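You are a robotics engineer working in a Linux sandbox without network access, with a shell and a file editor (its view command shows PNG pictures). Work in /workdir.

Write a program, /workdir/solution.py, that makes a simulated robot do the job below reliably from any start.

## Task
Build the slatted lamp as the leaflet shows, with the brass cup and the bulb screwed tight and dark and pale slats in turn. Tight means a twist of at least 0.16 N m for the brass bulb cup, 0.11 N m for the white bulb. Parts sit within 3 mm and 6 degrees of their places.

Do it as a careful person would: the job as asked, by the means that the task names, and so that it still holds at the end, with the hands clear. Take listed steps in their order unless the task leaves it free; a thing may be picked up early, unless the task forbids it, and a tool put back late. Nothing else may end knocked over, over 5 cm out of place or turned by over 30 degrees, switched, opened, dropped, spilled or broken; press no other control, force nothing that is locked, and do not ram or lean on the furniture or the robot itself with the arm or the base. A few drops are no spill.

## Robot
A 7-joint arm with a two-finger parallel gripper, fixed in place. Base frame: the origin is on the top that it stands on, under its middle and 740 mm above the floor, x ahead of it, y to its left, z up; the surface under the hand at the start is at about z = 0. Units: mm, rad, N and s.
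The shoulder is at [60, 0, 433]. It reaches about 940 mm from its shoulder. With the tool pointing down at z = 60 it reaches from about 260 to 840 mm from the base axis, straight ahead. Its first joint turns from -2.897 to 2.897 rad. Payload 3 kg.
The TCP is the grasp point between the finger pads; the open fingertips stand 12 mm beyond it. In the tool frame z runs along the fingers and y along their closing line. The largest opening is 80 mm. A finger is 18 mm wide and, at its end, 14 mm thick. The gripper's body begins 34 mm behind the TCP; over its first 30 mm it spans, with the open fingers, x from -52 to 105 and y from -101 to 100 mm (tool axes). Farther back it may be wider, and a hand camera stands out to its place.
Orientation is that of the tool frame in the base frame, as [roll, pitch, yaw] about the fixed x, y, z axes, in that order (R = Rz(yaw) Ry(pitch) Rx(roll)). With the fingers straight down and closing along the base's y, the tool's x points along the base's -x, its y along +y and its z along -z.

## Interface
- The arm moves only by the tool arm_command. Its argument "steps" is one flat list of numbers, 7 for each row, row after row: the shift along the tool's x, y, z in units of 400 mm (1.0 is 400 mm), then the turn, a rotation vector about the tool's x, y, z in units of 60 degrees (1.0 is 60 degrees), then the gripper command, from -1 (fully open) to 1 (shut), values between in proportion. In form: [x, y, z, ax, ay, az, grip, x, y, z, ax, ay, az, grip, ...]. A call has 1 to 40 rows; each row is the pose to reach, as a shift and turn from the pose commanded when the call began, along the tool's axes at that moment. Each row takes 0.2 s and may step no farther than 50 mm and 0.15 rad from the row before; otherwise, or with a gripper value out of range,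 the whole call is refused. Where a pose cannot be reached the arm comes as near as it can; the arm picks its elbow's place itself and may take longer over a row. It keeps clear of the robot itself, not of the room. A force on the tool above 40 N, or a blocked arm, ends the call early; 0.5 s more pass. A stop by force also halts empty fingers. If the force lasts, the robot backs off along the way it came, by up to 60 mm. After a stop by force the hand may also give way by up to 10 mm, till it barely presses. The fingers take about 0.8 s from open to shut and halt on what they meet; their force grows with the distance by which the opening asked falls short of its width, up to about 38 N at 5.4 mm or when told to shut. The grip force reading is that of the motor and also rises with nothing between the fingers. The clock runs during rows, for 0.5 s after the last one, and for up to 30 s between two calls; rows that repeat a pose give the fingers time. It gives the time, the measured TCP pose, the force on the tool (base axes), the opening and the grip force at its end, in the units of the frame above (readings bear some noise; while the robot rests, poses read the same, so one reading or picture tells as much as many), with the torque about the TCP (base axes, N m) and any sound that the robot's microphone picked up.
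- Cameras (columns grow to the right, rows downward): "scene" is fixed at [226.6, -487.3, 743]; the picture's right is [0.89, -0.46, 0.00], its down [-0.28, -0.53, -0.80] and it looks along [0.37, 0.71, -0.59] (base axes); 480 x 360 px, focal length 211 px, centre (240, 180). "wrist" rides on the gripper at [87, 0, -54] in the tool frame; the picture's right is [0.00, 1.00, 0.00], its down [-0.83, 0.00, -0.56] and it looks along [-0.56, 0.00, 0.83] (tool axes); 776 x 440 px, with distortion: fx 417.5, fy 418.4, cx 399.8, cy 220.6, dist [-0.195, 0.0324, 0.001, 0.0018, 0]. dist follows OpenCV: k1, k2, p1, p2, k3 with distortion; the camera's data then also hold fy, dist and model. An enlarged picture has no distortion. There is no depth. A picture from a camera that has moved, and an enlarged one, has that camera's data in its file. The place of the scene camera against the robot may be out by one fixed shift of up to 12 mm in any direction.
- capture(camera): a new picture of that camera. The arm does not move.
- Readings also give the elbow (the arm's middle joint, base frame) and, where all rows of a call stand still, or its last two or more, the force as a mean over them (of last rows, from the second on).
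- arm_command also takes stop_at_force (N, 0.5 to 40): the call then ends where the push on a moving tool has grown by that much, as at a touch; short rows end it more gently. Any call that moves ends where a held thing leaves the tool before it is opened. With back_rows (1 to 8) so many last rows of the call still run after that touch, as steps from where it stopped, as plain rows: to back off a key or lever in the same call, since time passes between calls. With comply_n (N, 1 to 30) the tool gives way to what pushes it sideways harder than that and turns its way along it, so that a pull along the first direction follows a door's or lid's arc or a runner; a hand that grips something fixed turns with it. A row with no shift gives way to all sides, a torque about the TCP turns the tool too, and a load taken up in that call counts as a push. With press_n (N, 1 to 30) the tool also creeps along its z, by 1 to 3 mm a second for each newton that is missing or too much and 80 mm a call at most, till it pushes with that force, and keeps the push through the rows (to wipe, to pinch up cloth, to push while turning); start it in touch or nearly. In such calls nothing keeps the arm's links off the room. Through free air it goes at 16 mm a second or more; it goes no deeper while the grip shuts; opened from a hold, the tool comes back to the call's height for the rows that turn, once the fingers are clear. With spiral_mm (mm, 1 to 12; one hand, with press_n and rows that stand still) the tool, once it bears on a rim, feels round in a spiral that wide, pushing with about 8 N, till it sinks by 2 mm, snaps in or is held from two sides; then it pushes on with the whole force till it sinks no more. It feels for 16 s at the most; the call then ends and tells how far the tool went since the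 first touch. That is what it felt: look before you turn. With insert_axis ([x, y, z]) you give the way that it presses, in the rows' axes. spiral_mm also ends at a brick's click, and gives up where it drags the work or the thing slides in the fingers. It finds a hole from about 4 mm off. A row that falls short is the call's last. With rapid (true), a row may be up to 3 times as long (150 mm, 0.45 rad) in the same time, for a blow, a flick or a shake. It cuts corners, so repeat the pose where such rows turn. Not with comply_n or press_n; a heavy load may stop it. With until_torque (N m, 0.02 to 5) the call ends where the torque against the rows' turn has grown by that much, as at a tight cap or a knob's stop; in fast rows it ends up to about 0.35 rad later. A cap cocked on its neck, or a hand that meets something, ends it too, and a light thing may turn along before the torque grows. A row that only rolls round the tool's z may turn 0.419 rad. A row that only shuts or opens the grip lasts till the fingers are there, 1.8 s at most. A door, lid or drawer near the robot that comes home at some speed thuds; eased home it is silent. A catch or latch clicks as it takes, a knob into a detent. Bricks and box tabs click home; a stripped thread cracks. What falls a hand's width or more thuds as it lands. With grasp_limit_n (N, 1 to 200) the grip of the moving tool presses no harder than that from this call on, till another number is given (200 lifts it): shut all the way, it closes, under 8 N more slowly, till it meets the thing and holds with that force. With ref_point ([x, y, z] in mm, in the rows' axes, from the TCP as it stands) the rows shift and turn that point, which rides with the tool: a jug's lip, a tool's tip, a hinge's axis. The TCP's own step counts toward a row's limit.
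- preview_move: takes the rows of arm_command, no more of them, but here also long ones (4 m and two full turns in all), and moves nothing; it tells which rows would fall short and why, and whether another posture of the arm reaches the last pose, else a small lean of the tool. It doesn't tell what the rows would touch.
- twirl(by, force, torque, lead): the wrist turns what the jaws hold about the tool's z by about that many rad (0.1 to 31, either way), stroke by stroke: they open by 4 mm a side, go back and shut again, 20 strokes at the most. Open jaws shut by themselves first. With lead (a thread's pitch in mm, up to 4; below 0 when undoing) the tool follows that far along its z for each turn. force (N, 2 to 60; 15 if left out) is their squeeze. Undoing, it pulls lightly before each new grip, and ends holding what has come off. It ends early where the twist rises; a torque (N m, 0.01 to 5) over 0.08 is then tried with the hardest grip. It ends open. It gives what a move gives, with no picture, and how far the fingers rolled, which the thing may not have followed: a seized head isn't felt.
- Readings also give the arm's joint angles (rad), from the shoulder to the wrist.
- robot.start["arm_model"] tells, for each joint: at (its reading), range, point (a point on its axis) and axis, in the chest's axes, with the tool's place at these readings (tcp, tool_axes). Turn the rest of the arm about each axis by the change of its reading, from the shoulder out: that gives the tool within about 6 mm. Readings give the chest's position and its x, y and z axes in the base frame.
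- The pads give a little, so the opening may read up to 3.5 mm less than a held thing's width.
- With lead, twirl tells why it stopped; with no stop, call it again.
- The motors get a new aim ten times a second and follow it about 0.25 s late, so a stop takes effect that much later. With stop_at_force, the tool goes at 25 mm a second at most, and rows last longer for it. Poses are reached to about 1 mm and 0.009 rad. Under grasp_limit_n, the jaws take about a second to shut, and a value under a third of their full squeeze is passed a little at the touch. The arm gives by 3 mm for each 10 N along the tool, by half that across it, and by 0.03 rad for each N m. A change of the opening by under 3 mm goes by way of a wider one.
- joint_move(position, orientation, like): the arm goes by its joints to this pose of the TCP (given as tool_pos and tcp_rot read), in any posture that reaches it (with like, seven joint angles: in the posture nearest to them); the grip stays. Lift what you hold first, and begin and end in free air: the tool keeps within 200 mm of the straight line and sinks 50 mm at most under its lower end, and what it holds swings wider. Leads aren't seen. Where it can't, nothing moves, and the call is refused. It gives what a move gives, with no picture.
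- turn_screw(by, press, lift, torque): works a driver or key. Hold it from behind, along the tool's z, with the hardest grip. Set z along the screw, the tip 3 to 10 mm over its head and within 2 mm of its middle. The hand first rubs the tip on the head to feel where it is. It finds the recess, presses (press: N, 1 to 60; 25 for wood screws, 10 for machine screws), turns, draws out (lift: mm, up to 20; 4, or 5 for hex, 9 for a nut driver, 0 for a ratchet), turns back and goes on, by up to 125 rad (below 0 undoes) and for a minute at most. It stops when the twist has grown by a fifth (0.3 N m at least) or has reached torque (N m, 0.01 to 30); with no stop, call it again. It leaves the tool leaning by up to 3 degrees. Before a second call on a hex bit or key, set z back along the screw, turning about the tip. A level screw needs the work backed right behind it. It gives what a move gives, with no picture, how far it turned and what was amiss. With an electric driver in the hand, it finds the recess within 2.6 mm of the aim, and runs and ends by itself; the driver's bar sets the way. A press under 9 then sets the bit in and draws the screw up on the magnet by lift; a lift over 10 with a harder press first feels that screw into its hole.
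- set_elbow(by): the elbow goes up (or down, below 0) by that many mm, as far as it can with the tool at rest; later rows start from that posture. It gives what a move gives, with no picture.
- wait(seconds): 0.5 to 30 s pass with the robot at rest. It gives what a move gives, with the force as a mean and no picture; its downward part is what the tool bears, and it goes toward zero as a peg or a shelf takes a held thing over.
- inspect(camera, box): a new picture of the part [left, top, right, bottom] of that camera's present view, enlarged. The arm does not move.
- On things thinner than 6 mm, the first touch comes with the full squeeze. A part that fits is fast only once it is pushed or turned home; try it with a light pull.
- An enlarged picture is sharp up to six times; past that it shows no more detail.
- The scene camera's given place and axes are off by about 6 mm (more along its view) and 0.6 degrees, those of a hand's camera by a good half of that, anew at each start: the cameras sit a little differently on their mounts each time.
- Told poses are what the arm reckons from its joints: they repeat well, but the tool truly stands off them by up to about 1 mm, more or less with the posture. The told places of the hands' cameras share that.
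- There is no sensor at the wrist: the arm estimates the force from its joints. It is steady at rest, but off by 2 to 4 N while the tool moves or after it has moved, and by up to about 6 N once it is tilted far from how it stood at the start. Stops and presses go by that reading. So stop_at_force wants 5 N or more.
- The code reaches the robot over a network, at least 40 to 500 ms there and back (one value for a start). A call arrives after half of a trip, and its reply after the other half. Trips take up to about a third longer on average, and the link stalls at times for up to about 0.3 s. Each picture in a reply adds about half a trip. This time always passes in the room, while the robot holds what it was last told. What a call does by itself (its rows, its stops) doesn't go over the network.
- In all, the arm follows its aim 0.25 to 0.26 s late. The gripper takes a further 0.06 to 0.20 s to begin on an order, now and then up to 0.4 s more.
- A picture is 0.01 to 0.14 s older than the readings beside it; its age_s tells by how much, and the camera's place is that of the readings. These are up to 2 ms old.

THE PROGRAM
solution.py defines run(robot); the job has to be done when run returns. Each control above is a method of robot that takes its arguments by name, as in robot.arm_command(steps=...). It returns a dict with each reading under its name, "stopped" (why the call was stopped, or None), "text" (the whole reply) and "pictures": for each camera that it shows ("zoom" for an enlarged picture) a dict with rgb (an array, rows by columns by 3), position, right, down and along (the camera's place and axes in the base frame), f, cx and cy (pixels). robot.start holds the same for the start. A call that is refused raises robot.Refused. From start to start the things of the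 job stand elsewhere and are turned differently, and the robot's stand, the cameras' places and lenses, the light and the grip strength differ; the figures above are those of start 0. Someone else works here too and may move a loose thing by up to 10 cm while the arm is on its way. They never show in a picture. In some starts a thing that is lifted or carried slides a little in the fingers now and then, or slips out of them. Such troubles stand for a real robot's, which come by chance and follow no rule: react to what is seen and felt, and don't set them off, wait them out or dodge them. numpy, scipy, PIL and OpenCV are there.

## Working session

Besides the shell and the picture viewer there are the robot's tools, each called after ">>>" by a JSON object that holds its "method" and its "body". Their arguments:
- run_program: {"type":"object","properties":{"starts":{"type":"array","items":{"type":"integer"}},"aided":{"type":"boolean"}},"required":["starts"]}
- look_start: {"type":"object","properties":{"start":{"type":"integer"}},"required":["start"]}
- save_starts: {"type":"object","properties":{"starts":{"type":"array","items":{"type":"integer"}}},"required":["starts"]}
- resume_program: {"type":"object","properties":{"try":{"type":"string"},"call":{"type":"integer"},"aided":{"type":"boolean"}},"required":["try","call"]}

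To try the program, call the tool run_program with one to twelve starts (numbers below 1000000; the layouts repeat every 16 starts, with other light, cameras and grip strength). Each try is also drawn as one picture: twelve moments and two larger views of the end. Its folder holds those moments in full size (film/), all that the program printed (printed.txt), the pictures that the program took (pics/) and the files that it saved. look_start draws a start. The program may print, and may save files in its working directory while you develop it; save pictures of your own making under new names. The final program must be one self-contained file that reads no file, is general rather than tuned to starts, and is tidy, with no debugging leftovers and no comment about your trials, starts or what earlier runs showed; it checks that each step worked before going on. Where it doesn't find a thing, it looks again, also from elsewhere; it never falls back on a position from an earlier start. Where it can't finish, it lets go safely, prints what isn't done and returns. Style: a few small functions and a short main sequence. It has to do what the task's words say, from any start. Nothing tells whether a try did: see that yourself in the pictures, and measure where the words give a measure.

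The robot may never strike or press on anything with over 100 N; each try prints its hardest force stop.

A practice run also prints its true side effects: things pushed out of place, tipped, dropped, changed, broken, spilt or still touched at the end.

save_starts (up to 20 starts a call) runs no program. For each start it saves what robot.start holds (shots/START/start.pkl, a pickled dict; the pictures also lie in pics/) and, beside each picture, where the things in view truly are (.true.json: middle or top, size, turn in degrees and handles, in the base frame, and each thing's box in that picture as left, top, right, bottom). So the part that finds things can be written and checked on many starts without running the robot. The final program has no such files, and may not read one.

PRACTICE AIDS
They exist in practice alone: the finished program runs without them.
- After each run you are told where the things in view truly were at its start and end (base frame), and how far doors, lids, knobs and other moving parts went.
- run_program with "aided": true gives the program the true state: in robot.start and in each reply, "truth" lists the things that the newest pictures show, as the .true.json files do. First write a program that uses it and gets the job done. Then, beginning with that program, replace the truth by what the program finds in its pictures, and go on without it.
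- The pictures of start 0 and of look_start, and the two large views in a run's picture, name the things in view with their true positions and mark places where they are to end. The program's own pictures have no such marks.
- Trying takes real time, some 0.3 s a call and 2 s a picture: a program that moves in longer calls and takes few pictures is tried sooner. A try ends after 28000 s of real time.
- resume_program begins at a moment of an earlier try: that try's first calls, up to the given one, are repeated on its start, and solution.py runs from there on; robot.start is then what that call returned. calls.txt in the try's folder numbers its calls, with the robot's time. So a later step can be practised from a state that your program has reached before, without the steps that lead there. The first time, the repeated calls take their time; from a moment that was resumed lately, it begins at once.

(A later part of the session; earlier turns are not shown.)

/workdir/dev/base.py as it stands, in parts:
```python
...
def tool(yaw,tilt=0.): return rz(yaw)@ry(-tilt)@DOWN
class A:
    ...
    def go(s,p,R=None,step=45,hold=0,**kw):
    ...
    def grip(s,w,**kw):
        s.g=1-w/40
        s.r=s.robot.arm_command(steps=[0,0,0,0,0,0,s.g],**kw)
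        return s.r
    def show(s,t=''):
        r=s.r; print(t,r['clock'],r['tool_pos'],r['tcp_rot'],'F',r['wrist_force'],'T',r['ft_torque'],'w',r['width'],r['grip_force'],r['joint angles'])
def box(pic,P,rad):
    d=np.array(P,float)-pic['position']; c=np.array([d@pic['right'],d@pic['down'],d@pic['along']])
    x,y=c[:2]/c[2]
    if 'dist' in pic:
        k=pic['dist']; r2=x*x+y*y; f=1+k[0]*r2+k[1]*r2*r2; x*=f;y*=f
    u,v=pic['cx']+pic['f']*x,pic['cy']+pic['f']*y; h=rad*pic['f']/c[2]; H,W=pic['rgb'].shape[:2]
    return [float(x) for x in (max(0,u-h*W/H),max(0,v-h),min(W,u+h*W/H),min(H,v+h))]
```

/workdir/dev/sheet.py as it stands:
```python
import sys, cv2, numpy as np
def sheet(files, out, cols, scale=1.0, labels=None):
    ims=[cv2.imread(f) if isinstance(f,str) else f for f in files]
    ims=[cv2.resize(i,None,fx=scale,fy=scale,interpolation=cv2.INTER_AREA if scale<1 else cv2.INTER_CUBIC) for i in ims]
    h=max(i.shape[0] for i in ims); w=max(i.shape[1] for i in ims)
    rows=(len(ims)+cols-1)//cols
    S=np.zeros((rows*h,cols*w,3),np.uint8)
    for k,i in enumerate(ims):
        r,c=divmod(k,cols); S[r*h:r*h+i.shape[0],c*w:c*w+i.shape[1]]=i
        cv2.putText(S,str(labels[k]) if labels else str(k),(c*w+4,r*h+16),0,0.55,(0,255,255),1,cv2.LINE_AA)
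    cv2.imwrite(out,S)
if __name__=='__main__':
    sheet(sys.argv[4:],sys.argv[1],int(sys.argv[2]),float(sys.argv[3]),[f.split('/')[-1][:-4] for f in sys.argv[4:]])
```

```bash
cd /workdir; ls runs/005_start0/pics/*_zoom.png | tr '\n' ' '; python3 dev/sheet.py dev/b.png 4 0.64 $(ls runs/005_start0/pics/*_zoom.png)
```

```text
runs/005_start0/pics/004_zoom.png runs/005_start0/pics/006_zoom.png runs/005_start0/pics/007_zoom.png runs/005_start0/pics/008_zoom.png runs/005_start0/pics/009_zoom.png runs/005_start0/pics/013_zoom.png runs/005_start0/pics/015_zoom.png runs/005_start0/pics/016_zoom.png runs/005_start0/pics/019_zoom.png runs/005_start0/pics/020_zoom.png runs/005_start0/pics/021_zoom.png runs/005_start0/pics/027_zoom.png runs/005_start0/pics/028_zoom.png runs/005_start0/pics/035_zoom.png runs/005_start0/pics/039_zoom.png runs/005_start0/pics/040_zoom.png runs/005_start0/pics/044_zoom.png 
```

View /workdir/dev/b.png

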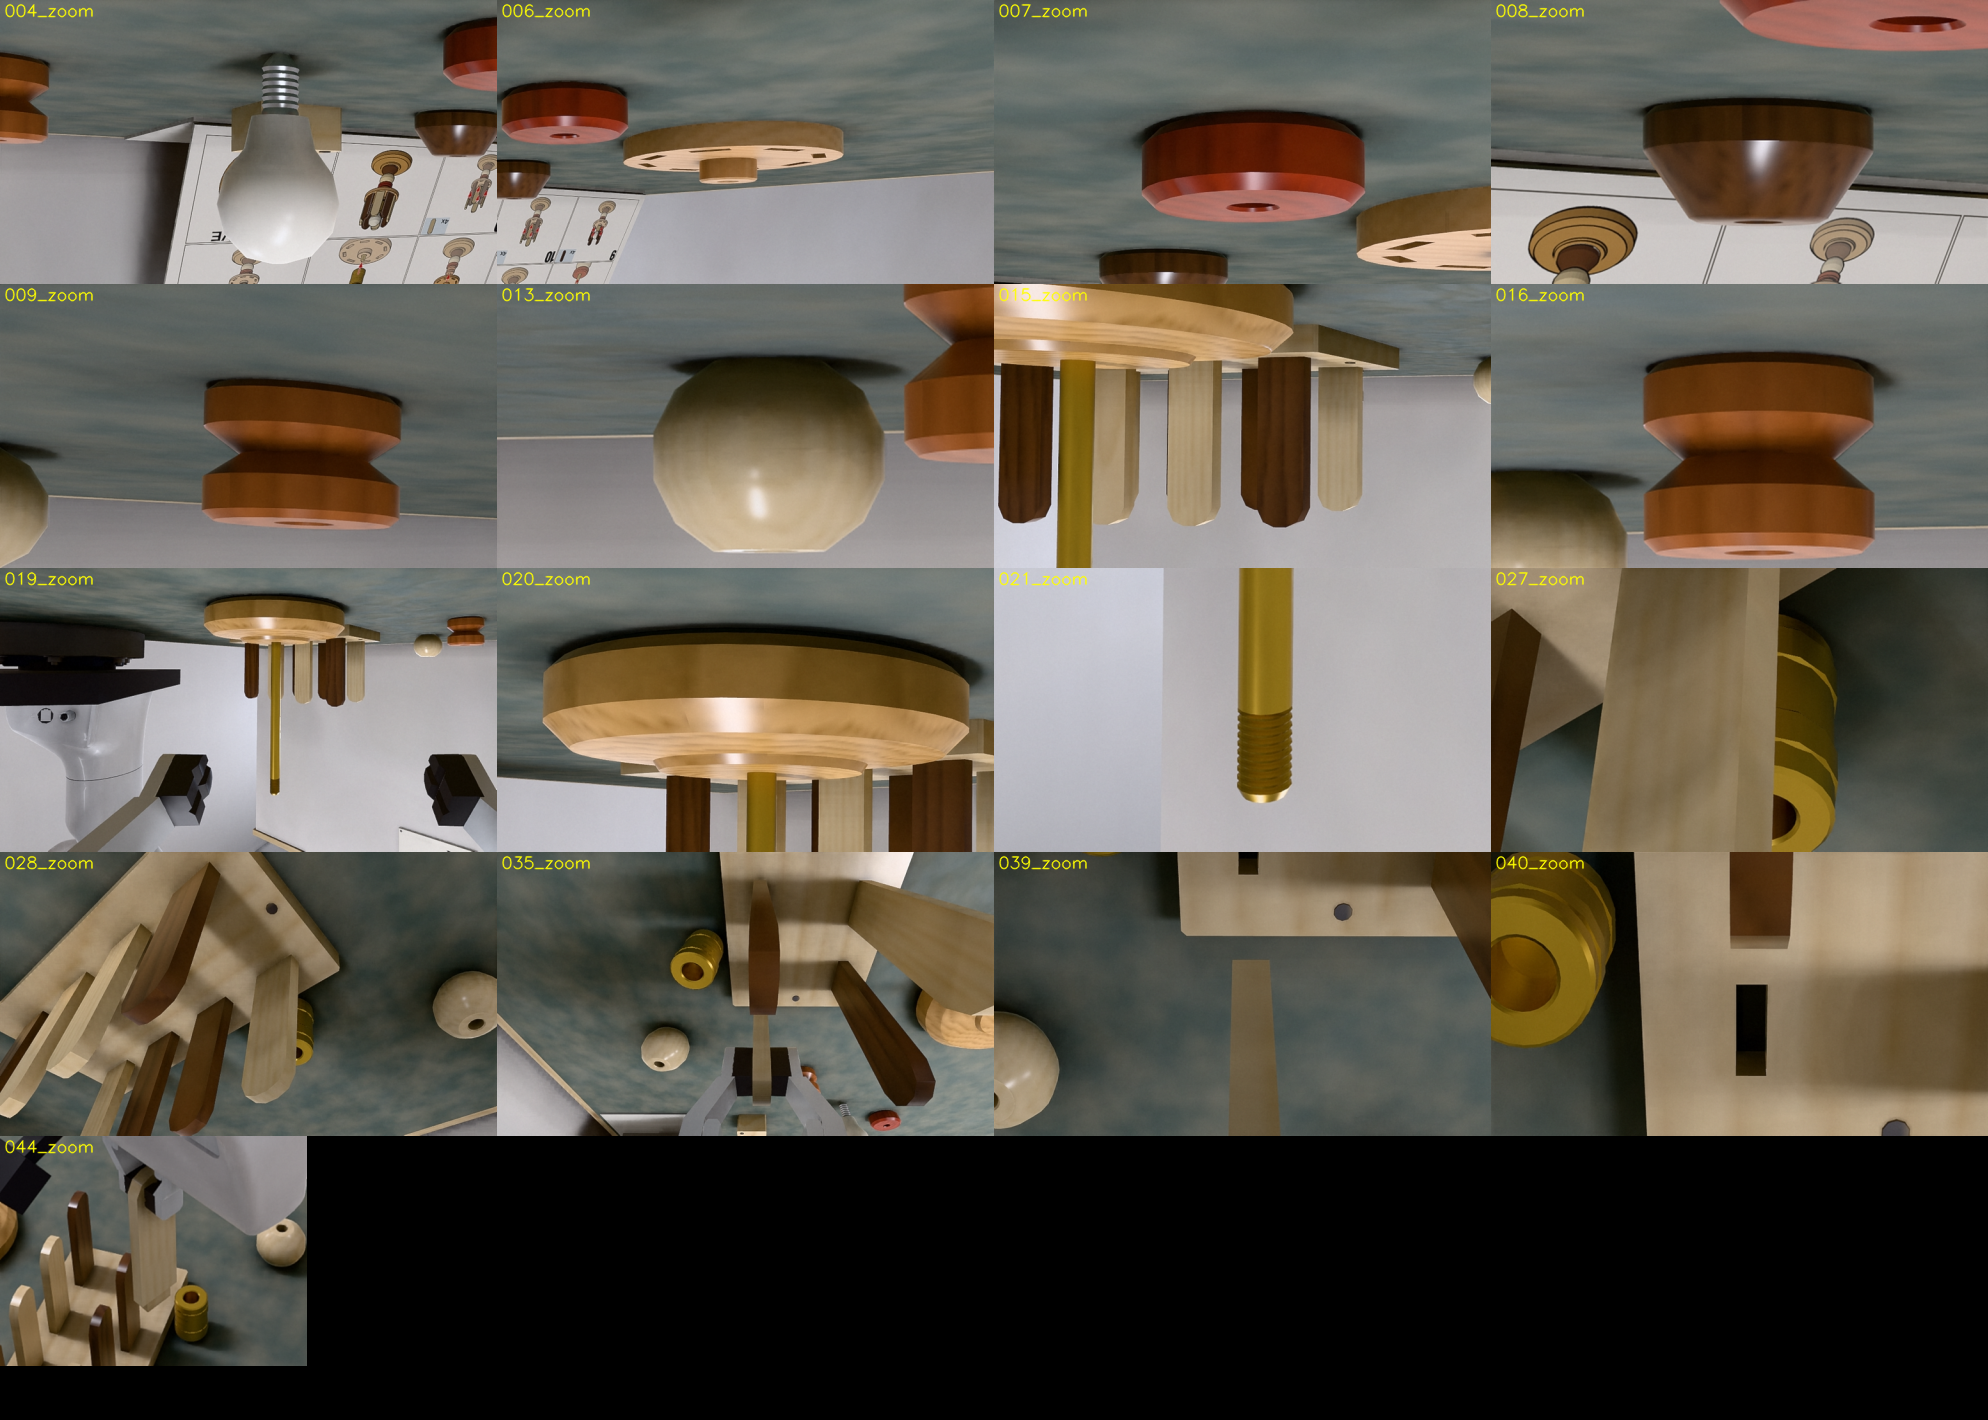

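```bash
cd /workdir; cat > dev/util.py <<'E'
import json, numpy as np, cv2, glob, os, pickle
np.set_printoptions(precision=2,suppress=True,linewidth=200)
def load(f):
    f=f.replace('.png','')
    d=json.load(open(f+'.json'))
    for k in ('position','right','down','along','dist'):
        if k in d: d[k]=np.array(d[k],float)
    d['rgb']=cv2.imread(f+'.png')[...,::-1].copy()
    return d
def proj(pic,P):
    d=np.asarray(P,float)-pic['position']
    z=d@pic['along']; x=d@pic['right']/z; y=d@pic['down']/z
    if 'dist' in pic:
        k1,k2,p1,p2,_=pic['dist']; r2=x*x+y*y; f=1+k1*r2+k2*r2*r2
        x,y=x*f+2*p1*x*y+p2*(r2+2*x*x), y*f+p1*(r2+2*y*y)+2*p2*x*y
    return np.stack([pic['cx']+pic['f']*x,pic['cy']+pic.get('fy',pic['f'])*y],-1)
def warp(pic,o,u,v,ur,vr,s):
    a,b=np.meshgrid(np.arange(ur[0],ur[1],1/s),np.arange(vr[1],vr[0],-1/s))
    P=np.array(o)+a[...,None]*np.array(u)+b[...,None]*np.array(v)
    uv=(proj(pic,P)-0.5).astype(np.float32)
    return cv2.remap(pic['rgb'],uv[...,0],uv[...,1],cv2.INTER_LINEAR)[...,::-1].copy()
def grid(im,ur,vr,s,st=5):
    ov=im.copy()
    for x in range(int(np.ceil(ur[0]/st))*st,int(ur[1])+1,st):
        cv2.line(ov,(int((x-ur[0])*s),0),(int((x-ur[0])*s),im.shape[0]),(255,255,0),1)
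    for y in range(int(np.ceil(vr[0]/st))*st,int(vr[1])+1,st):
        cv2.line(ov,(0,int((vr[1]-y)*s)),(im.shape[1],int((vr[1]-y)*s)),(255,255,0),1)
    im=cv2.addWeighted(im,.72,ov,.28,0)
    for x in range(int(np.ceil(ur[0]/st/2))*st*2,int(ur[1])+1,st*2): cv2.putText(im,str(x),(int((x-ur[0])*s)-6,im.shape[0]-4),0,.4,(0,255,255),1)
    for y in range(int(np.ceil(vr[0]/st/2))*st*2,int(vr[1])+1,st*2): cv2.putText(im,str(y),(2,int((vr[1]-y)*s)+4),0,.4,(0,255,255),1)
    return im
def side(f,c,ur,vr,s,st=5):
    p=load(f); d=np.array(c[:2])-p['position'][:2]; d/=np.linalg.norm(d)
    return grid(warp(p,[c[0],c[1],0],[d[1],-d[0],0],[0,0,1],ur,vr,s),ur,vr,s,st)
E
cat > dev/t.py <<'E'
import sys; sys.path.insert(0,'dev')
from util import *; from sheet import sheet
R='runs/005_start0/pics/%03d_zoom'
ims=[side(R%4,(569,380),(-50,50),(-7,85),5.5),side(R%8,(764,421),(-35,35),(-10,50),8),side(R%13,(625,89),(-35,35),(-10,50),8),
side(R%16,(565,263),(-35,35),(-10,50),8),side(R%7,(543,473),(-35,35),(-10,50),8),side(R%6,(664,560),(-68,68),(-30,60),4.2),
side(R%20,(337,274),(-78,78),(-30,70),3.6),side(R%21,(337,274),(-20,20),(160,195),14,1),side(R%15,(484,96),(-50,50),(-5,130),3.7)]
sheet(ims,'dev/a.png',3)
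E
python3 dev/t.py
```

```text
(no output)
```

View /workdir/dev/a.png

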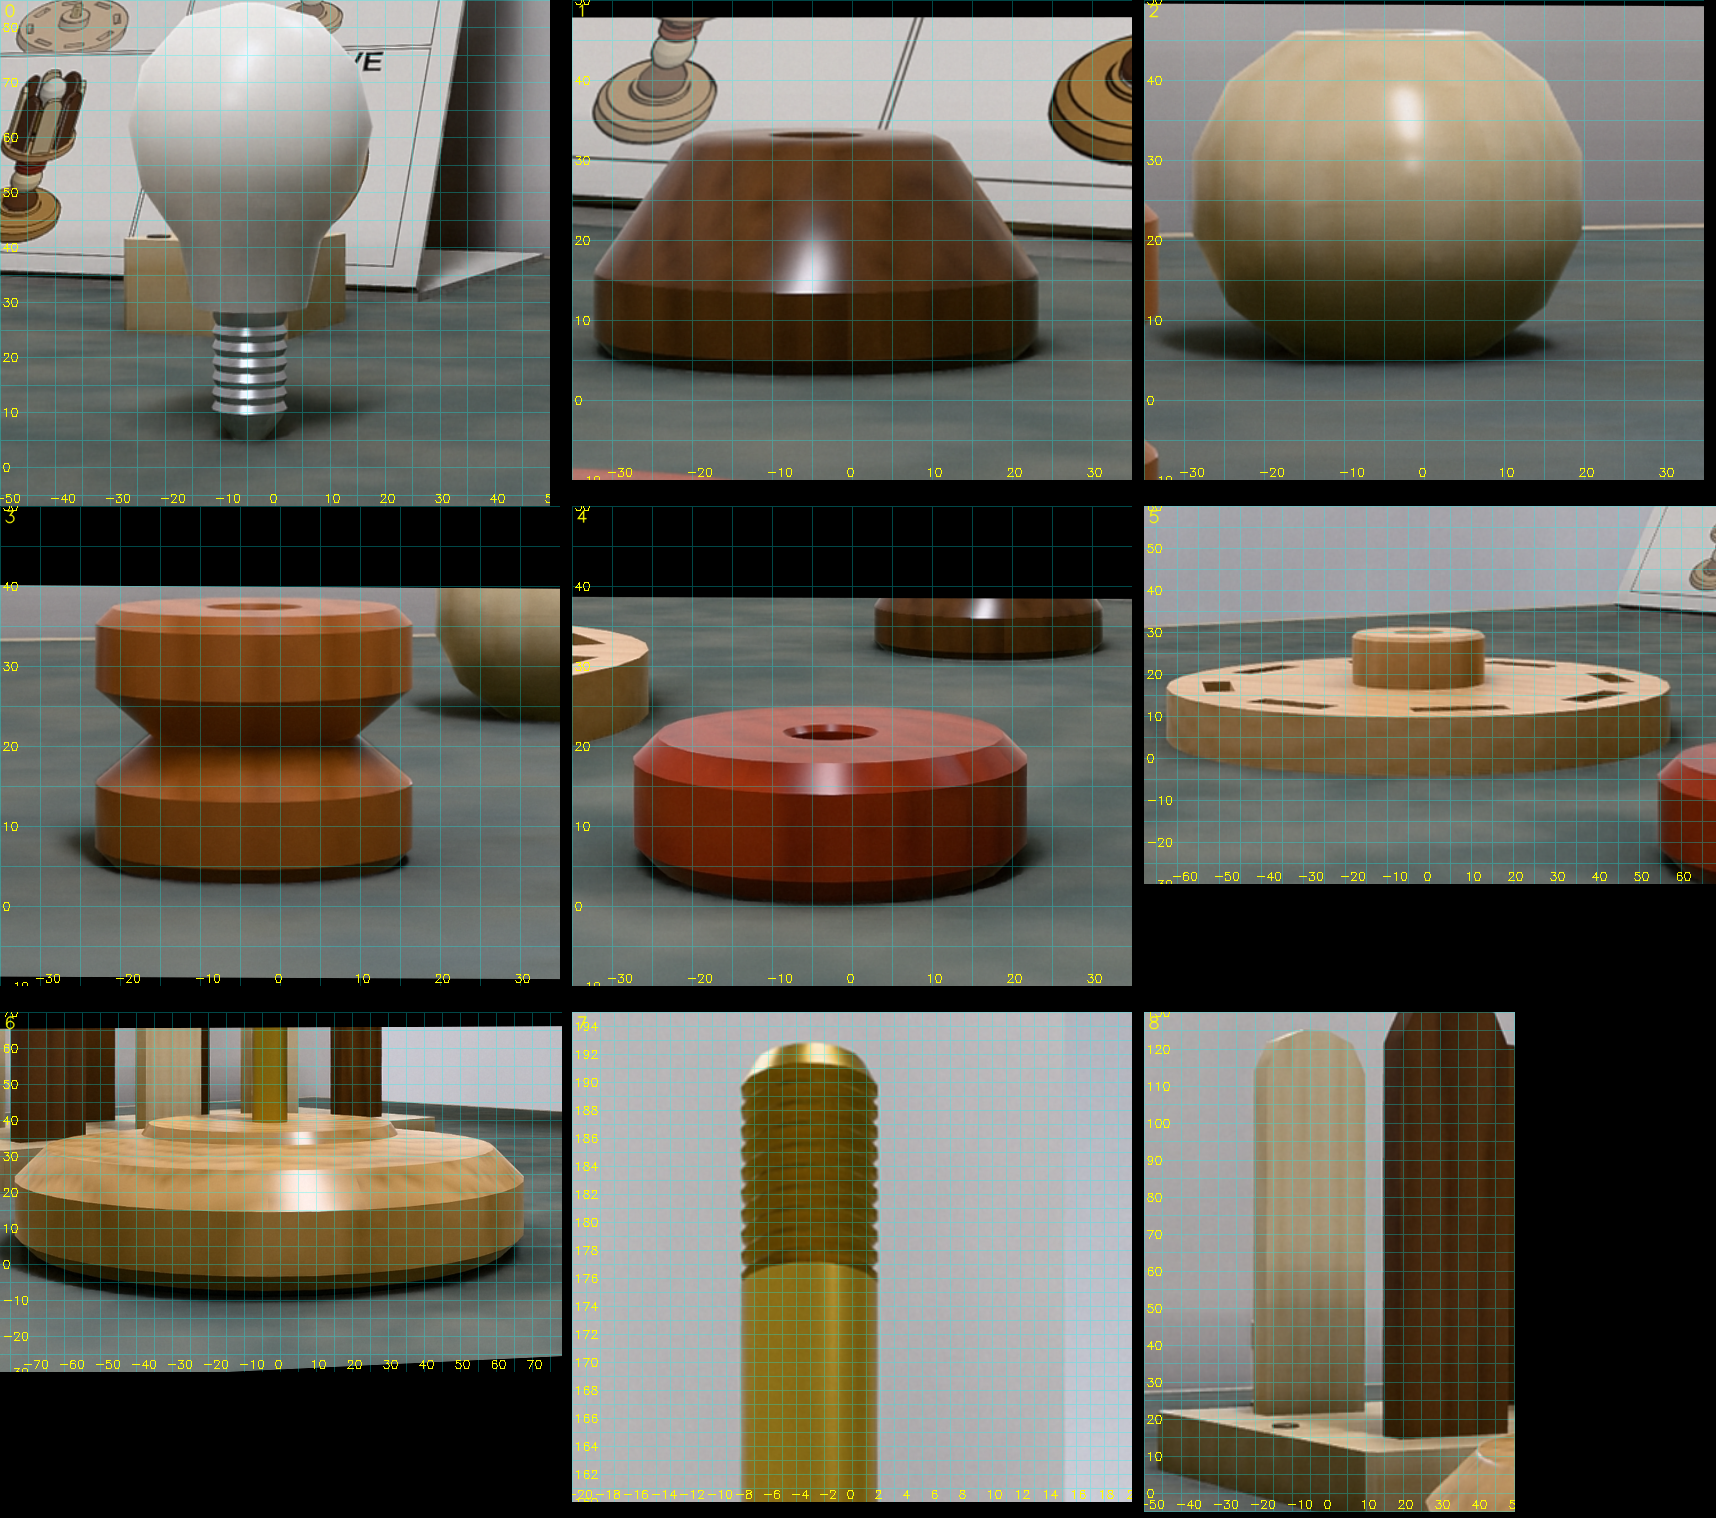

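```bash
cd /workdir; cat >> dev/util.py <<'E'
def truth(i):
    T={}
    for c in ['scene','wrist']:
        for t in json.load(open(f'/workdir/shots/{i}/pics/000_{c}.true.json'))['things']:
            T[(t['name'],tuple(t['centre']))]=t
    return list(T.values())
def bench(i):
    S=[t for t in truth(i) if 'slat' in t['name'].split()]
    c=np.mean([t['centre'] for t in S],0); c[2]=0; a=np.radians(S[0]['yaw'])
    return c,np.array([np.cos(a),np.sin(a),0]),np.array([-np.sin(a),np.cos(a),0])
E
cat > dev/t.py <<'E'
import sys; sys.path.insert(0,'dev')
from util import *; from sheet import sheet
ims=[]
for i in range(16):
    c,u,v=bench(i); f=lambda p:(int((np.array(p)-c)@u),int((np.array(p)-c)@v))
    print(i,'shoulder',f([60,0,0]),'yaw',round(np.degrees(np.arctan2(u[1],u[0]))),[(t['name'].split()[-1],f(t['centre'])) for t in truth(i) if 'slat' not in t['name'].split()])
for i in [4,9,10,15]:
    c,u,v=bench(i)
    ur,vr=(-1000,350),(-560,350)
    im=warp(load(f'shots/{i}/pics/000_scene'),c,u,v,ur,vr,.7)
    ims.append(grid(im,ur,vr,.7,50))
sheet(ims,'dev/a.png',2)
E
python3 dev/t.py
```

```text
0 shoulder (277, -197) yaw -135 [('foot', (-111, -195)), ('cone', (-517, 2)), ('ball', (-184, 139)), ('disc', (-398, -190)), ('spool', (-265, -26)), ('hub', (-545, -166)), ('cup', (-67, 81)), ('bulb', (-350, -106))]
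1 shoulder (220, -180) yaw -90 [('foot', (-240, -192)), ('cone', (-84, 111)), ('ball', (-305, 110)), ('disc', (-392, -153)), ('spool', (-578, -40)), ('hub', (-570, -159)), ('cup', (-294, -8)), ('bulb', (-224, -46))]
2 shoulder (160, -290) yaw 180 [('foot', (-198, -206)), ('cone', (-317, 139)), ('ball', (-304, -69)), ('disc', (-339, -146)), ('spool', (-233, 96)), ('hub', (-509, -141)), ('cup', (-390, -38)), ('bulb', (-191, -43))]
3 shoulder (77, -247) yaw -135 [('foot', (-290, -227)), ('cone', (-291, -38)), ('ball', (-493, -253)), ('disc', (-138, -194)), ('spool', (-454, -149)), ('hub', (-660, -114)), ('cup', (-399, -66)), ('bulb', (-160, -11))]
4 shoulder (-620, -390) yaw 0 [('foot', (-238, -57)), ('cone', (-497, -107)), ('ball', (-438, -246)), ('disc', (-333, 96)), ('spool', (-288, -248)), ('hub', (-600, 0)), ('cup', (-464, 43)), ('bulb', (-242, 134))]
5 shoulder (110, -340) yaw 180 [('foot', (-251, -107)), ('cone', (-390, -110)), ('ball', (-445, -218)), ('disc', (-114, -133)), ('spool', (-521, -159)), ('hub', (-657, 10)), ('cup', (-144, 49)), ('bulb', (-381, -12))]
6 shoulder (277, -197) yaw -135 [('foot', (-204, -234)), ('cone', (-123, 112)), ('ball', (-293, -57)), ('disc', (-380, -280)), ('spool', (-321, 15)), ('hub', (-488, -41)), ('cup', (-196, 149)), ('bulb', (-487, -255))]
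7 shoulder (160, -340) yaw 180 [('foot', (-278, -65)), ('cone', (-84, 103)), ('ball', (-302, 159)), ('disc', (-302, -193)), ('spool', (-136, -112)), ('hub', (-537, -160)), ('cup', (-110, -242)), ('bulb', (-392, -193))]
8 shoulder (210, -239) yaw 180 [('foot', (-82, -155)), ('cone', (-403, -283)), ('ball', (-275, -2)), ('disc', (-441, -64)), ('spool', (-493, 44)), ('hub', (-582, -217)), ('cup', (-565, -40)), ('bulb', (-261, -120))]
9 shoulder (-570, -340) yaw 0 [('foot', (-138, 131)), ('cone', (-242, -275)), ('ball', (-511, -53)), ('disc', (-133, -216)), ('spool', (-472, -274)), ('hub', (-637, -57)), ('cup', (-284, -149)), ('bulb', (-254, -22))]
10 shoulder (170, -180) yaw -90 [('foot', (-199, -195)), ('cone', (-526, -122)), ('ball', (-252, 85)), ('disc', (-235, -16)), ('spool', (-305, -52)), ('hub', (-648, -83)), ('cup', (-242, 160)), ('bulb', (-380, -170))]
11 shoulder (127, -347) yaw -135 [('foot', (-335, -189)), ('cone', (-356, 46)), ('ball', (-519, -263)), ('disc', (-155, -213)), ('spool', (-252, -20)), ('hub', (-532, -47)), ('cup', (-562, 62)), ('bulb', (-257, 127))]
12 shoulder (-720, -290) yaw 0 [('foot', (-209, -101)), ('cone', (-413, -149)), ('ball', (-341, -35)), ('disc', (-254, 44)), ('spool', (-479, 48)), ('hub', (-546, -206)), ('cup', (-148, -225)), ('bulb', (-354, 69))]
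13 shoulder (110, -290) yaw 180 [('foot', (-199, 22)), ('cone', (-394, -29)), ('ball', (-510, -27)), ('disc', (-205, -107)), ('spool', (-307, -256)), ('hub', (-451, -263)), ('cup', (-333, -163)), ('bulb', (-351, 134))]
14 shoulder (160, -290) yaw 180 [('foot', (-216, -162)), ('cone', (-159, 27)), ('ball', (-477, 17)), ('disc', (-282, 82)), ('spool', (-406, -146)), ('hub', (-592, -135)), ('cup', (-25, -120)), ('bulb', (-127, 108))]
15 shoulder (160, -290) yaw 180 [('foot', (-200, -36)), ('cone', (-342, 0)), ('ball', (-124, -229)), ('disc', (-606, 32)), ('spool', (-343, 103)), ('hub', (-628, -107)), ('cup', (-443, -82)), ('bulb', (-392, -262))]
```

View /workdir/dev/a.png

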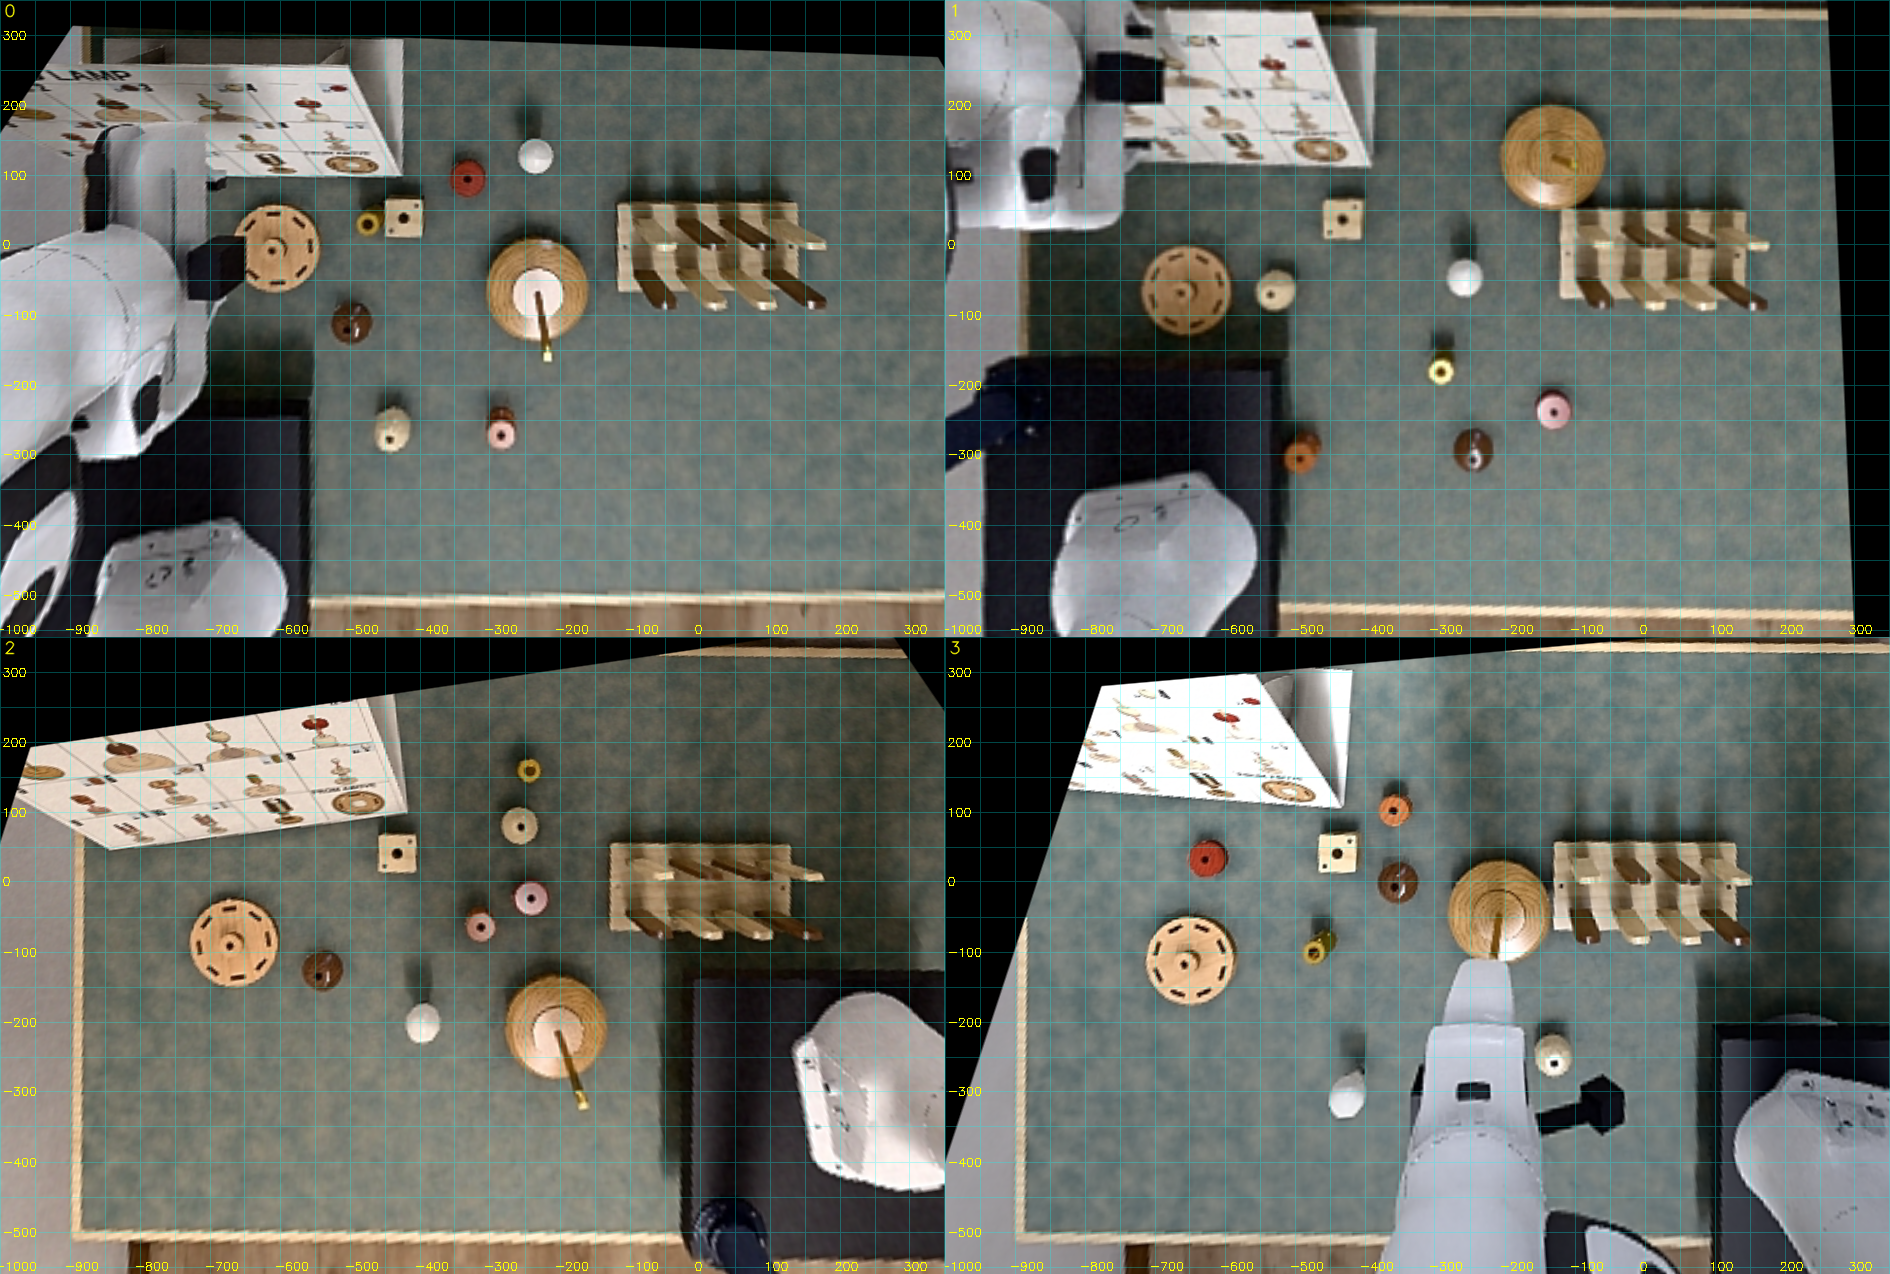

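```bash
cd /workdir; cat dev/base.py > solution.py; cat >> solution.py <<'E'
def run(robot):
    a=A(robot)
    def T(n): return [t for t in a.r['truth'] if t['name']==n][0]
    def extra(): print('   ',{k:v for k,v in a.r.items() if k not in ('text','truth','pictures','clock','tool_pos','tcp_rot','wrist_force','ft_torque','width','grip_force','joint angles','elbow','chest position','chest axes',"joints allow a turn about the tool's z of")})
    def snap(P,rad):
        w=robot.capture(camera='wrist')['pictures']['wrist']; robot.inspect(camera='wrist',box=box(w,P,rad))
    F=np.array(T('weighted lamp foot')['centre'])
    for n,gz,d,yaw in [('walnut cone',13.5,56,0),('maple ball',20,49,-0.8),('red disc',13.5,50,-0.6),('cherry spool',20,40,0),('slotted hub',25.5,32,0)]:
        c=np.array(T(n)['centre'])
        a.go([a.p[0],a.p[1],260]); a.go([c[0],c[1],260],tool(yaw)); a.grip(min(80,d+16))
        a.go([c[0],c[1],60]); a.go([c[0],c[1],gz],tool(yaw),step=15); a.show(n); a.grip(0); a.show(' grip'); extra()
        a.go([c[0],c[1],240]); a.go([F[0],F[1],188+gz+8],tool(0));a.go([F[0],F[1],188+gz+8],tool(0)); a.show(' over'); print(T(n))
        snap(a.p-[0,0,10],45)
        a.go([F[0],F[1],max(188-30,149+gz)],stop_at_force=8); a.show(' down'); extra()
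        a.grip(min(80,d+16)); a.show(' open'); extra()
        a.go([F[0],F[1],230]); extra(); a.r=robot.wait(seconds=0.5); print(T(n))
    snap([F[0],F[1],160],70)
E
```

```text
(no output)
```

>>> {"method": "run_program", "body": {"starts": [2], "aided": true}}

```text
start 2: the program ran to its end; ended at 91 s after 77 calls; force stops 0; side effects: none; picture: runs/006_start2/film.png
truly, at the start (base frame, mm): weighted lamp foot middle [419.0, -84.0, 94.0], turned -84.0 degrees; walnut cone middle [537.0, -430.0, 14.0], turned 160.0 degrees; maple ball middle [524.0, -221.0, 20.0], turned 152.0 degrees; red disc middle [559.0, -144.0, 8.0], turned -165.0 degrees; cherry spool middle [453.0, -387.0, 16.0], turned -148.0 degrees; slotted hub middle [729.0, -149.0, 12.0], turned -119.0 degrees; walnut slat middle [310.0, -255.0, 62.0], turned 180.0 degrees; maple slat middle [190.0, -255.0, 62.0], turned 180.0 degrees; walnut slat middle [250.0, -325.0, 62.0], turned 180.0 degrees; maple slat middle [250.0, -255.0, 62.0], turned 180.0 degrees; walnut slat middle [130.0, -255.0, 62.0], turned 180.0 degrees; maple slat middle [310.0, -325.0, 62.0], turned 180.0 degrees; walnut slat middle [190.0, -325.0, 62.0], turned 180.0 degrees; maple slat middle [130.0, -325.0, 62.0], turned 180.0 degrees; brass bulb cup middle [610.0, -252.0, 24.0], turned 7.0 degrees; white bulb middle [411.0, -247.0, 40.0], turned 132.0 degrees
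truly, at the end (base frame, mm): weighted lamp foot middle [419.0, -84.0, 94.0], turned -84.0 degrees; walnut cone middle [419.0, -84.0, 47.0], turned 163.0 degrees; maple ball middle [419.0, -84.0, 81.0], turned -161.0 degrees; slotted hub middle [419.0, -85.0, 161.0], turned -119.0 degrees; walnut slat middle [310.0, -255.0, 62.0], turned 180.0 degrees; maple slat middle [190.0, -255.0, 62.0], turned 180.0 degrees; walnut slat middle [250.0, -325.0, 62.0], turned 180.0 degrees; maple slat middle [250.0, -255.0, 62.0], turned 180.0 degrees; walnut slat middle [130.0, -255.0, 62.0], turned 180.0 degrees; maple slat middle [310.0, -325.0, 62.0], turned 180.0 degrees; walnut slat middle [190.0, -325.0, 62.0], turned 180.0 degrees; maple slat middle [130.0, -325.0, 62.0], turned 180.0 degrees; brass bulb cup middle [610.0, -252.0, 24.0], turned 7.0 degrees; white bulb middle [411.0, -247.0, 40.0], turned 132.0 degrees
0.03, -0.18, 0.13] w 37.9 41.8 [-0.236, -0.045, 0.005, 2.826, 0.0, 0.365, -0.227]
{'name': 'cherry spool', 'centre': [418.0, -84.0, 211.0], 'size': [40.0, 38.0, 32.0], 'yaw': -148.0, 'tilt': 0, 'foot_top_z': [195.0, 227.0]}
 down 69.8 [419.9, -84.3, 169.7] [3.142, -0.001, 3.138] F [0.8, -4.3, 1.3] T [-0.07, -0.13, 0.33] w 37.9 41.4 [-0.234, 0.129, 0.003, 2.806, -0.002, 0.208, -0.223]
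    {'stopped': None}
 open 70.9 [419.3, -83.3, 169.8] [3.142, -0.001, 3.138] F [0.2, -1.1, 0.0] T [-0.04, -0.04, 0.28] w 55.9 0.0 [-0.232, 0.127, 0.003, 2.808, -0.002, 0.206, -0.222]
    {'stopped': None, 'mean force': [0.15, -2.26, 0.37]}
    {'stopped': None}
{'name': 'cherry spool', 'centre': [420.0, -85.0, 133.0], 'size': [40.0, 38.0, 32.0], 'yaw': -148.0, 'tilt': 0, 'foot_top_z': [117.0, 149.0]}
slotted hub 79.8 [729.4, -148.9, 27.1] [3.137, 0.002, -3.136] F [-0.2, 0.1, -0.5] T [-0.24, 0.0, 0.19] w 47.9 0.3 [-0.223, 1.08, 0.005, 1.48, 0.003, 0.581, -0.229]
 grip 81.0 [729.4, -149.0, 26.8] [3.138, 0.003, -3.136] F [-0.4, 0.2, -0.6] T [-0.3, -0.13, 0.1] w 31.0 41.8 [-0.222, 1.08, 0.003, 1.48, 0.002, 0.579, -0.227]
    {'stopped': None, 'mean force': [-0.46, 0.13, -0.85]}
 over 85.5 [418.5, -83.7, 221.8] [3.136, 0.004, -3.138] F [1.1, 0.7, -1.9] T [-0.08, 0.15, 0.0] w 31.0 41.9 [-0.216, -0.07, -0.014, 2.829, 0.014, 0.382, -0.246]
{'name': 'slotted hub', 'centre': [418.0, -83.0, 207.0], 'size': [120.0, 120.0, 24.0], 'yaw': -119.0, 'tilt': 0, 'foot_top_z': [195.0, 219.0]}
STOP stopped in row 2: the force on the tool changed by as much as was asked; the commanded pose now lies on the row's line, as far along as the tool got
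 down 87.7 [419.5, -84.2, 198.2] [3.136, 0.004, -3.136] F [-1.5, -2.0, 1.5] T [0.06, -0.26, 0.21] w 31.0 41.9 [-0.213, 0.019, -0.016, 2.822, 0.021, 0.298, -0.255]
    {'stopped': "stopped in row 2: the force on the tool changed by as much as was asked; the commanded pose now lies on the row's line, as far along as the tool got", 'stopped in row 2': "the force on the tool changed by as much as was asked; the commanded pose now lies on the row's line, as far along as the tool got"}
 open 88.6 [419.5, -84.2, 198.0] [3.136, 0.004, -3.136] F [-1.5, -1.8, 1.7] T [0.08, -0.19, 0.2] w 48.1 0.1 [-0.215, 0.019, -0.016, 2.822, 0.021, 0.298, -0.255]
    {'stopped': None, 'mean force': [-1.44, -1.85, 2.03]}
    {'stopped': None}
{'name': 'slotted hub', 'centre': [419.0, -85.0, 161.0], 'size': [120.0, 120.0, 24.0], 'yaw': -119.0, 'tilt': 0, 'foot_top_z': [149.0, 173.0]}
```

```bash
cd /workdir; cut -c1-170 runs/006_start2/printed.txt | grep -v "^    {'stopped': None}" | head -34; python3 dev/sheet.py dev/b.png 3 0.7 $(ls runs/006_start2/pics/*_zoom.png)
```

```text
walnut cone 6.8 [536.7, -430.3, 13.5] [-3.141, -0.002, 3.14] F [-0.2, 0.1, 0.0] T [-0.22, 0.06, 0.24] w 72.0 0.2 [-0.677, 1.016, -0.056, 1.672, 0.106, 0.457, -0.799]
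 grip 8.2 [536.3, -429.3, 13.3] [-3.14, 0.0, 3.14] F [-1.2, 0.3, -1.9] T [-0.24, -0.16, 0.16] w 54.9 41.8 [-0.675, 1.016, -0.056, 1.677, 0.106, 0.452, -0.798]
    {'stopped': None, 'mean force': [-0.95, 0.54, -1.4]}
 over 13.2 [419.4, -83.6, 209.8] [-3.14, 0.004, 3.138] F [-0.4, 0.2, -1.6] T [-0.19, -0.04, 0.13] w 54.9 42.1 [-0.291, -0.024, 0.065, 2.827, 0.002, 0.337, -0.225]
{'name': 'walnut cone', 'centre': [419.0, -83.0, 211.0], 'size': [56.0, 53.0, 27.0], 'yaw': 160.0, 'tilt': 0, 'foot_top_z': [197.0, 224.0]}
STOP stopped in row 1: the force on the tool changed by as much as was asked; the commanded pose now lies on the row's line, as far along as the tool got
 down 14.8 [419.4, -83.8, 198.8] [-3.14, 0.002, 3.138] F [-0.7, -0.9, -2.3] T [-0.19, -0.14, 0.07] w 54.9 41.7 [-0.291, 0.016, 0.061, 2.824, -0.009, 0.298, -0.218]
    {'stopped': "stopped in row 1: the force on the tool changed by as much as was asked; the commanded pose now lies on the row's line, as far along as the tool got", 's
 open 16.2 [419.4, -83.8, 198.7] [-3.14, 0.002, 3.138] F [-0.2, 0.1, -2.1] T [-0.14, -0.12, 0.07] w 71.8 0.1 [-0.291, 0.016, 0.061, 2.824, -0.009, 0.298, -0.218]
    {'stopped': None, 'mean force': [-0.45, 0.23, -2.17], 'heard': 'thud'}
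{'name': 'walnut cone', 'centre': [419.0, -84.0, 48.0], 'size': [56.0, 53.0, 27.0], 'yaw': 162.0, 'tilt': 0, 'foot_top_z': [34.0, 61.0]}
maple ball 24.5 [524.8, -221.1, 20.4] [3.136, -0.002, 2.342] F [-0.4, 1.1, -0.1] T [-0.3, 0.04, 0.21] w 65.0 0.0 [-0.429, 0.801, -0.007, 2.18, 0.061, 0.159, 0.307]
 grip 26.2 [524.7, -221.1, 20.4] [3.136, -0.002, 2.342] F [-1.3, 0.7, -0.3] T [-0.22, -0.13, 0.29] w 48.1 42.1 [-0.429, 0.801, -0.007, 2.182, 0.061, 0.159, 0.305]
    {'stopped': None, 'mean force': [-1.03, 0.81, -0.34]}
 over 30.3 [419.1, -83.9, 216.2] [3.14, 0.002, 3.14] F [-0.7, -0.7, -1.7] T [-0.05, -0.1, 0.26] w 48.1 41.7 [-0.298, -0.049, 0.072, 2.827, 0.017, 0.361, -0.243]
{'name': 'maple ball', 'centre': [418.0, -83.0, 216.0], 'size': [49.0, 47.0, 40.0], 'yaw': -162.0, 'tilt': 1, 'foot_top_z': [196.0, 236.0]}
 down 33.0 [419.4, -84.4, 169.1] [3.14, 0.004, 3.14] F [2.5, -1.3, 1.8] T [-0.18, -0.01, 0.19] w 48.1 42.6 [-0.297, 0.129, 0.058, 2.81, -0.024, 0.199, -0.215]
 open 34.4 [419.4, -84.4, 168.8] [3.14, 0.002, 3.14] F [-0.9, 0.5, 0.0] T [-0.19, -0.03, 0.17] w 65.1 0.0 [-0.297, 0.131, 0.058, 2.808, -0.024, 0.201, -0.215]
    {'stopped': None, 'mean force': [-1.04, 0.01, 0.01]}
{'name': 'maple ball', 'centre': [419.0, -84.0, 81.0], 'size': [49.0, 47.0, 40.0], 'yaw': -161.0, 'tilt': 0, 'foot_top_z': [61.0, 101.0]}
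red disc 42.5 [559.6, -143.8, 14.0] [-3.14, 0.004, 2.541] F [0.3, 0.8, -0.8] T [-0.27, 0.07, 0.15] w 65.1 0.1 [-0.284, 0.826, 0.002, 2.154, -0.023, 0.159, 0.339]
 grip 44.2 [559.3, -144.2, 13.9] [-3.14, 0.004, 2.541] F [0.4, 1.3, -1.2] T [-0.28, 0.03, 0.11] w 48.8 41.6 [-0.286, 0.826, 0.002, 2.154, -0.023, 0.157, 0.339]
    {'stopped': None, 'mean force': [0.4, 1.24, -1.09]}
 over 48.3 [419.7, -83.8, 208.9] [3.14, -0.007, -3.138] F [0.7, 0.2, -1.1] T [-0.23, -0.02, 0.21] w 48.8 42.4 [-0.295, -0.019, 0.066, 2.819, 0.007, 0.349, -0.237]
{'name': 'red disc', 'centre': [420.0, -83.0, 203.0], 'size': [50.0, 48.0, 16.0], 'yaw': -131.0, 'tilt': 1, 'foot_top_z': [195.0, 211.0]}
STOP stopped in row 1: the force on the tool changed by as much as was asked; the commanded pose now lies on the row's line, as far along as the tool got
 down 49.9 [420.1, -84.3, 200.3] [3.14, -0.007, -3.138] F [-1.1, -1.8, -0.5] T [0.03, -0.01, 0.25] w 48.8 41.8 [-0.295, 0.014, 0.065, 2.817, 0.0, 0.318, -0.234]
    {'stopped': "stopped in row 1: the force on the tool changed by as much as was asked; the commanded pose now lies on the row's line, as far along as the tool got", 's
 open 51.0 [420.0, -84.2, 200.2] [3.14, -0.007, -3.138] F [-0.6, -1.8, -0.6] T [0.05, -0.06, 0.25] w 65.8 0.0 [-0.295, 0.014, 0.065, 2.817, 0.0, 0.318, -0.234]
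    {'stopped': None, 'mean force': [-0.69, -1.82, -0.57]}
{'name': 'red disc', 'centre': [419.0, -84.0, 109.0], 'size': [50.0, 48.0, 16.0], 'yaw': -141.0, 'tilt': 0, 'foot_top_z': [101.0, 117.0]}
cherry spool 61.1 [453.1, -387.1, 20.7] [-3.142, -0.003, 3.14] F [-0.7, -0.3, 1.2] T [-0.14, -0.01, 0.16] w 55.8 0.1 [-0.672, 0.85, -0.075, 2.046, 0.222, 0.255, -0.934]
 grip 62.7 [453.0, -387.0, 20.7] [-3.142, -0.002, 3.14] F [0.0, 0.0, 0.5] T [-0.17, 0.0, 0.2] w 37.9 42.5 [-0.672, 0.85, -0.075, 2.047, 0.222, 0.253, -0.934]
    {'stopped': None, 'mean force': [-0.13, -0.11, 0.55]}
```

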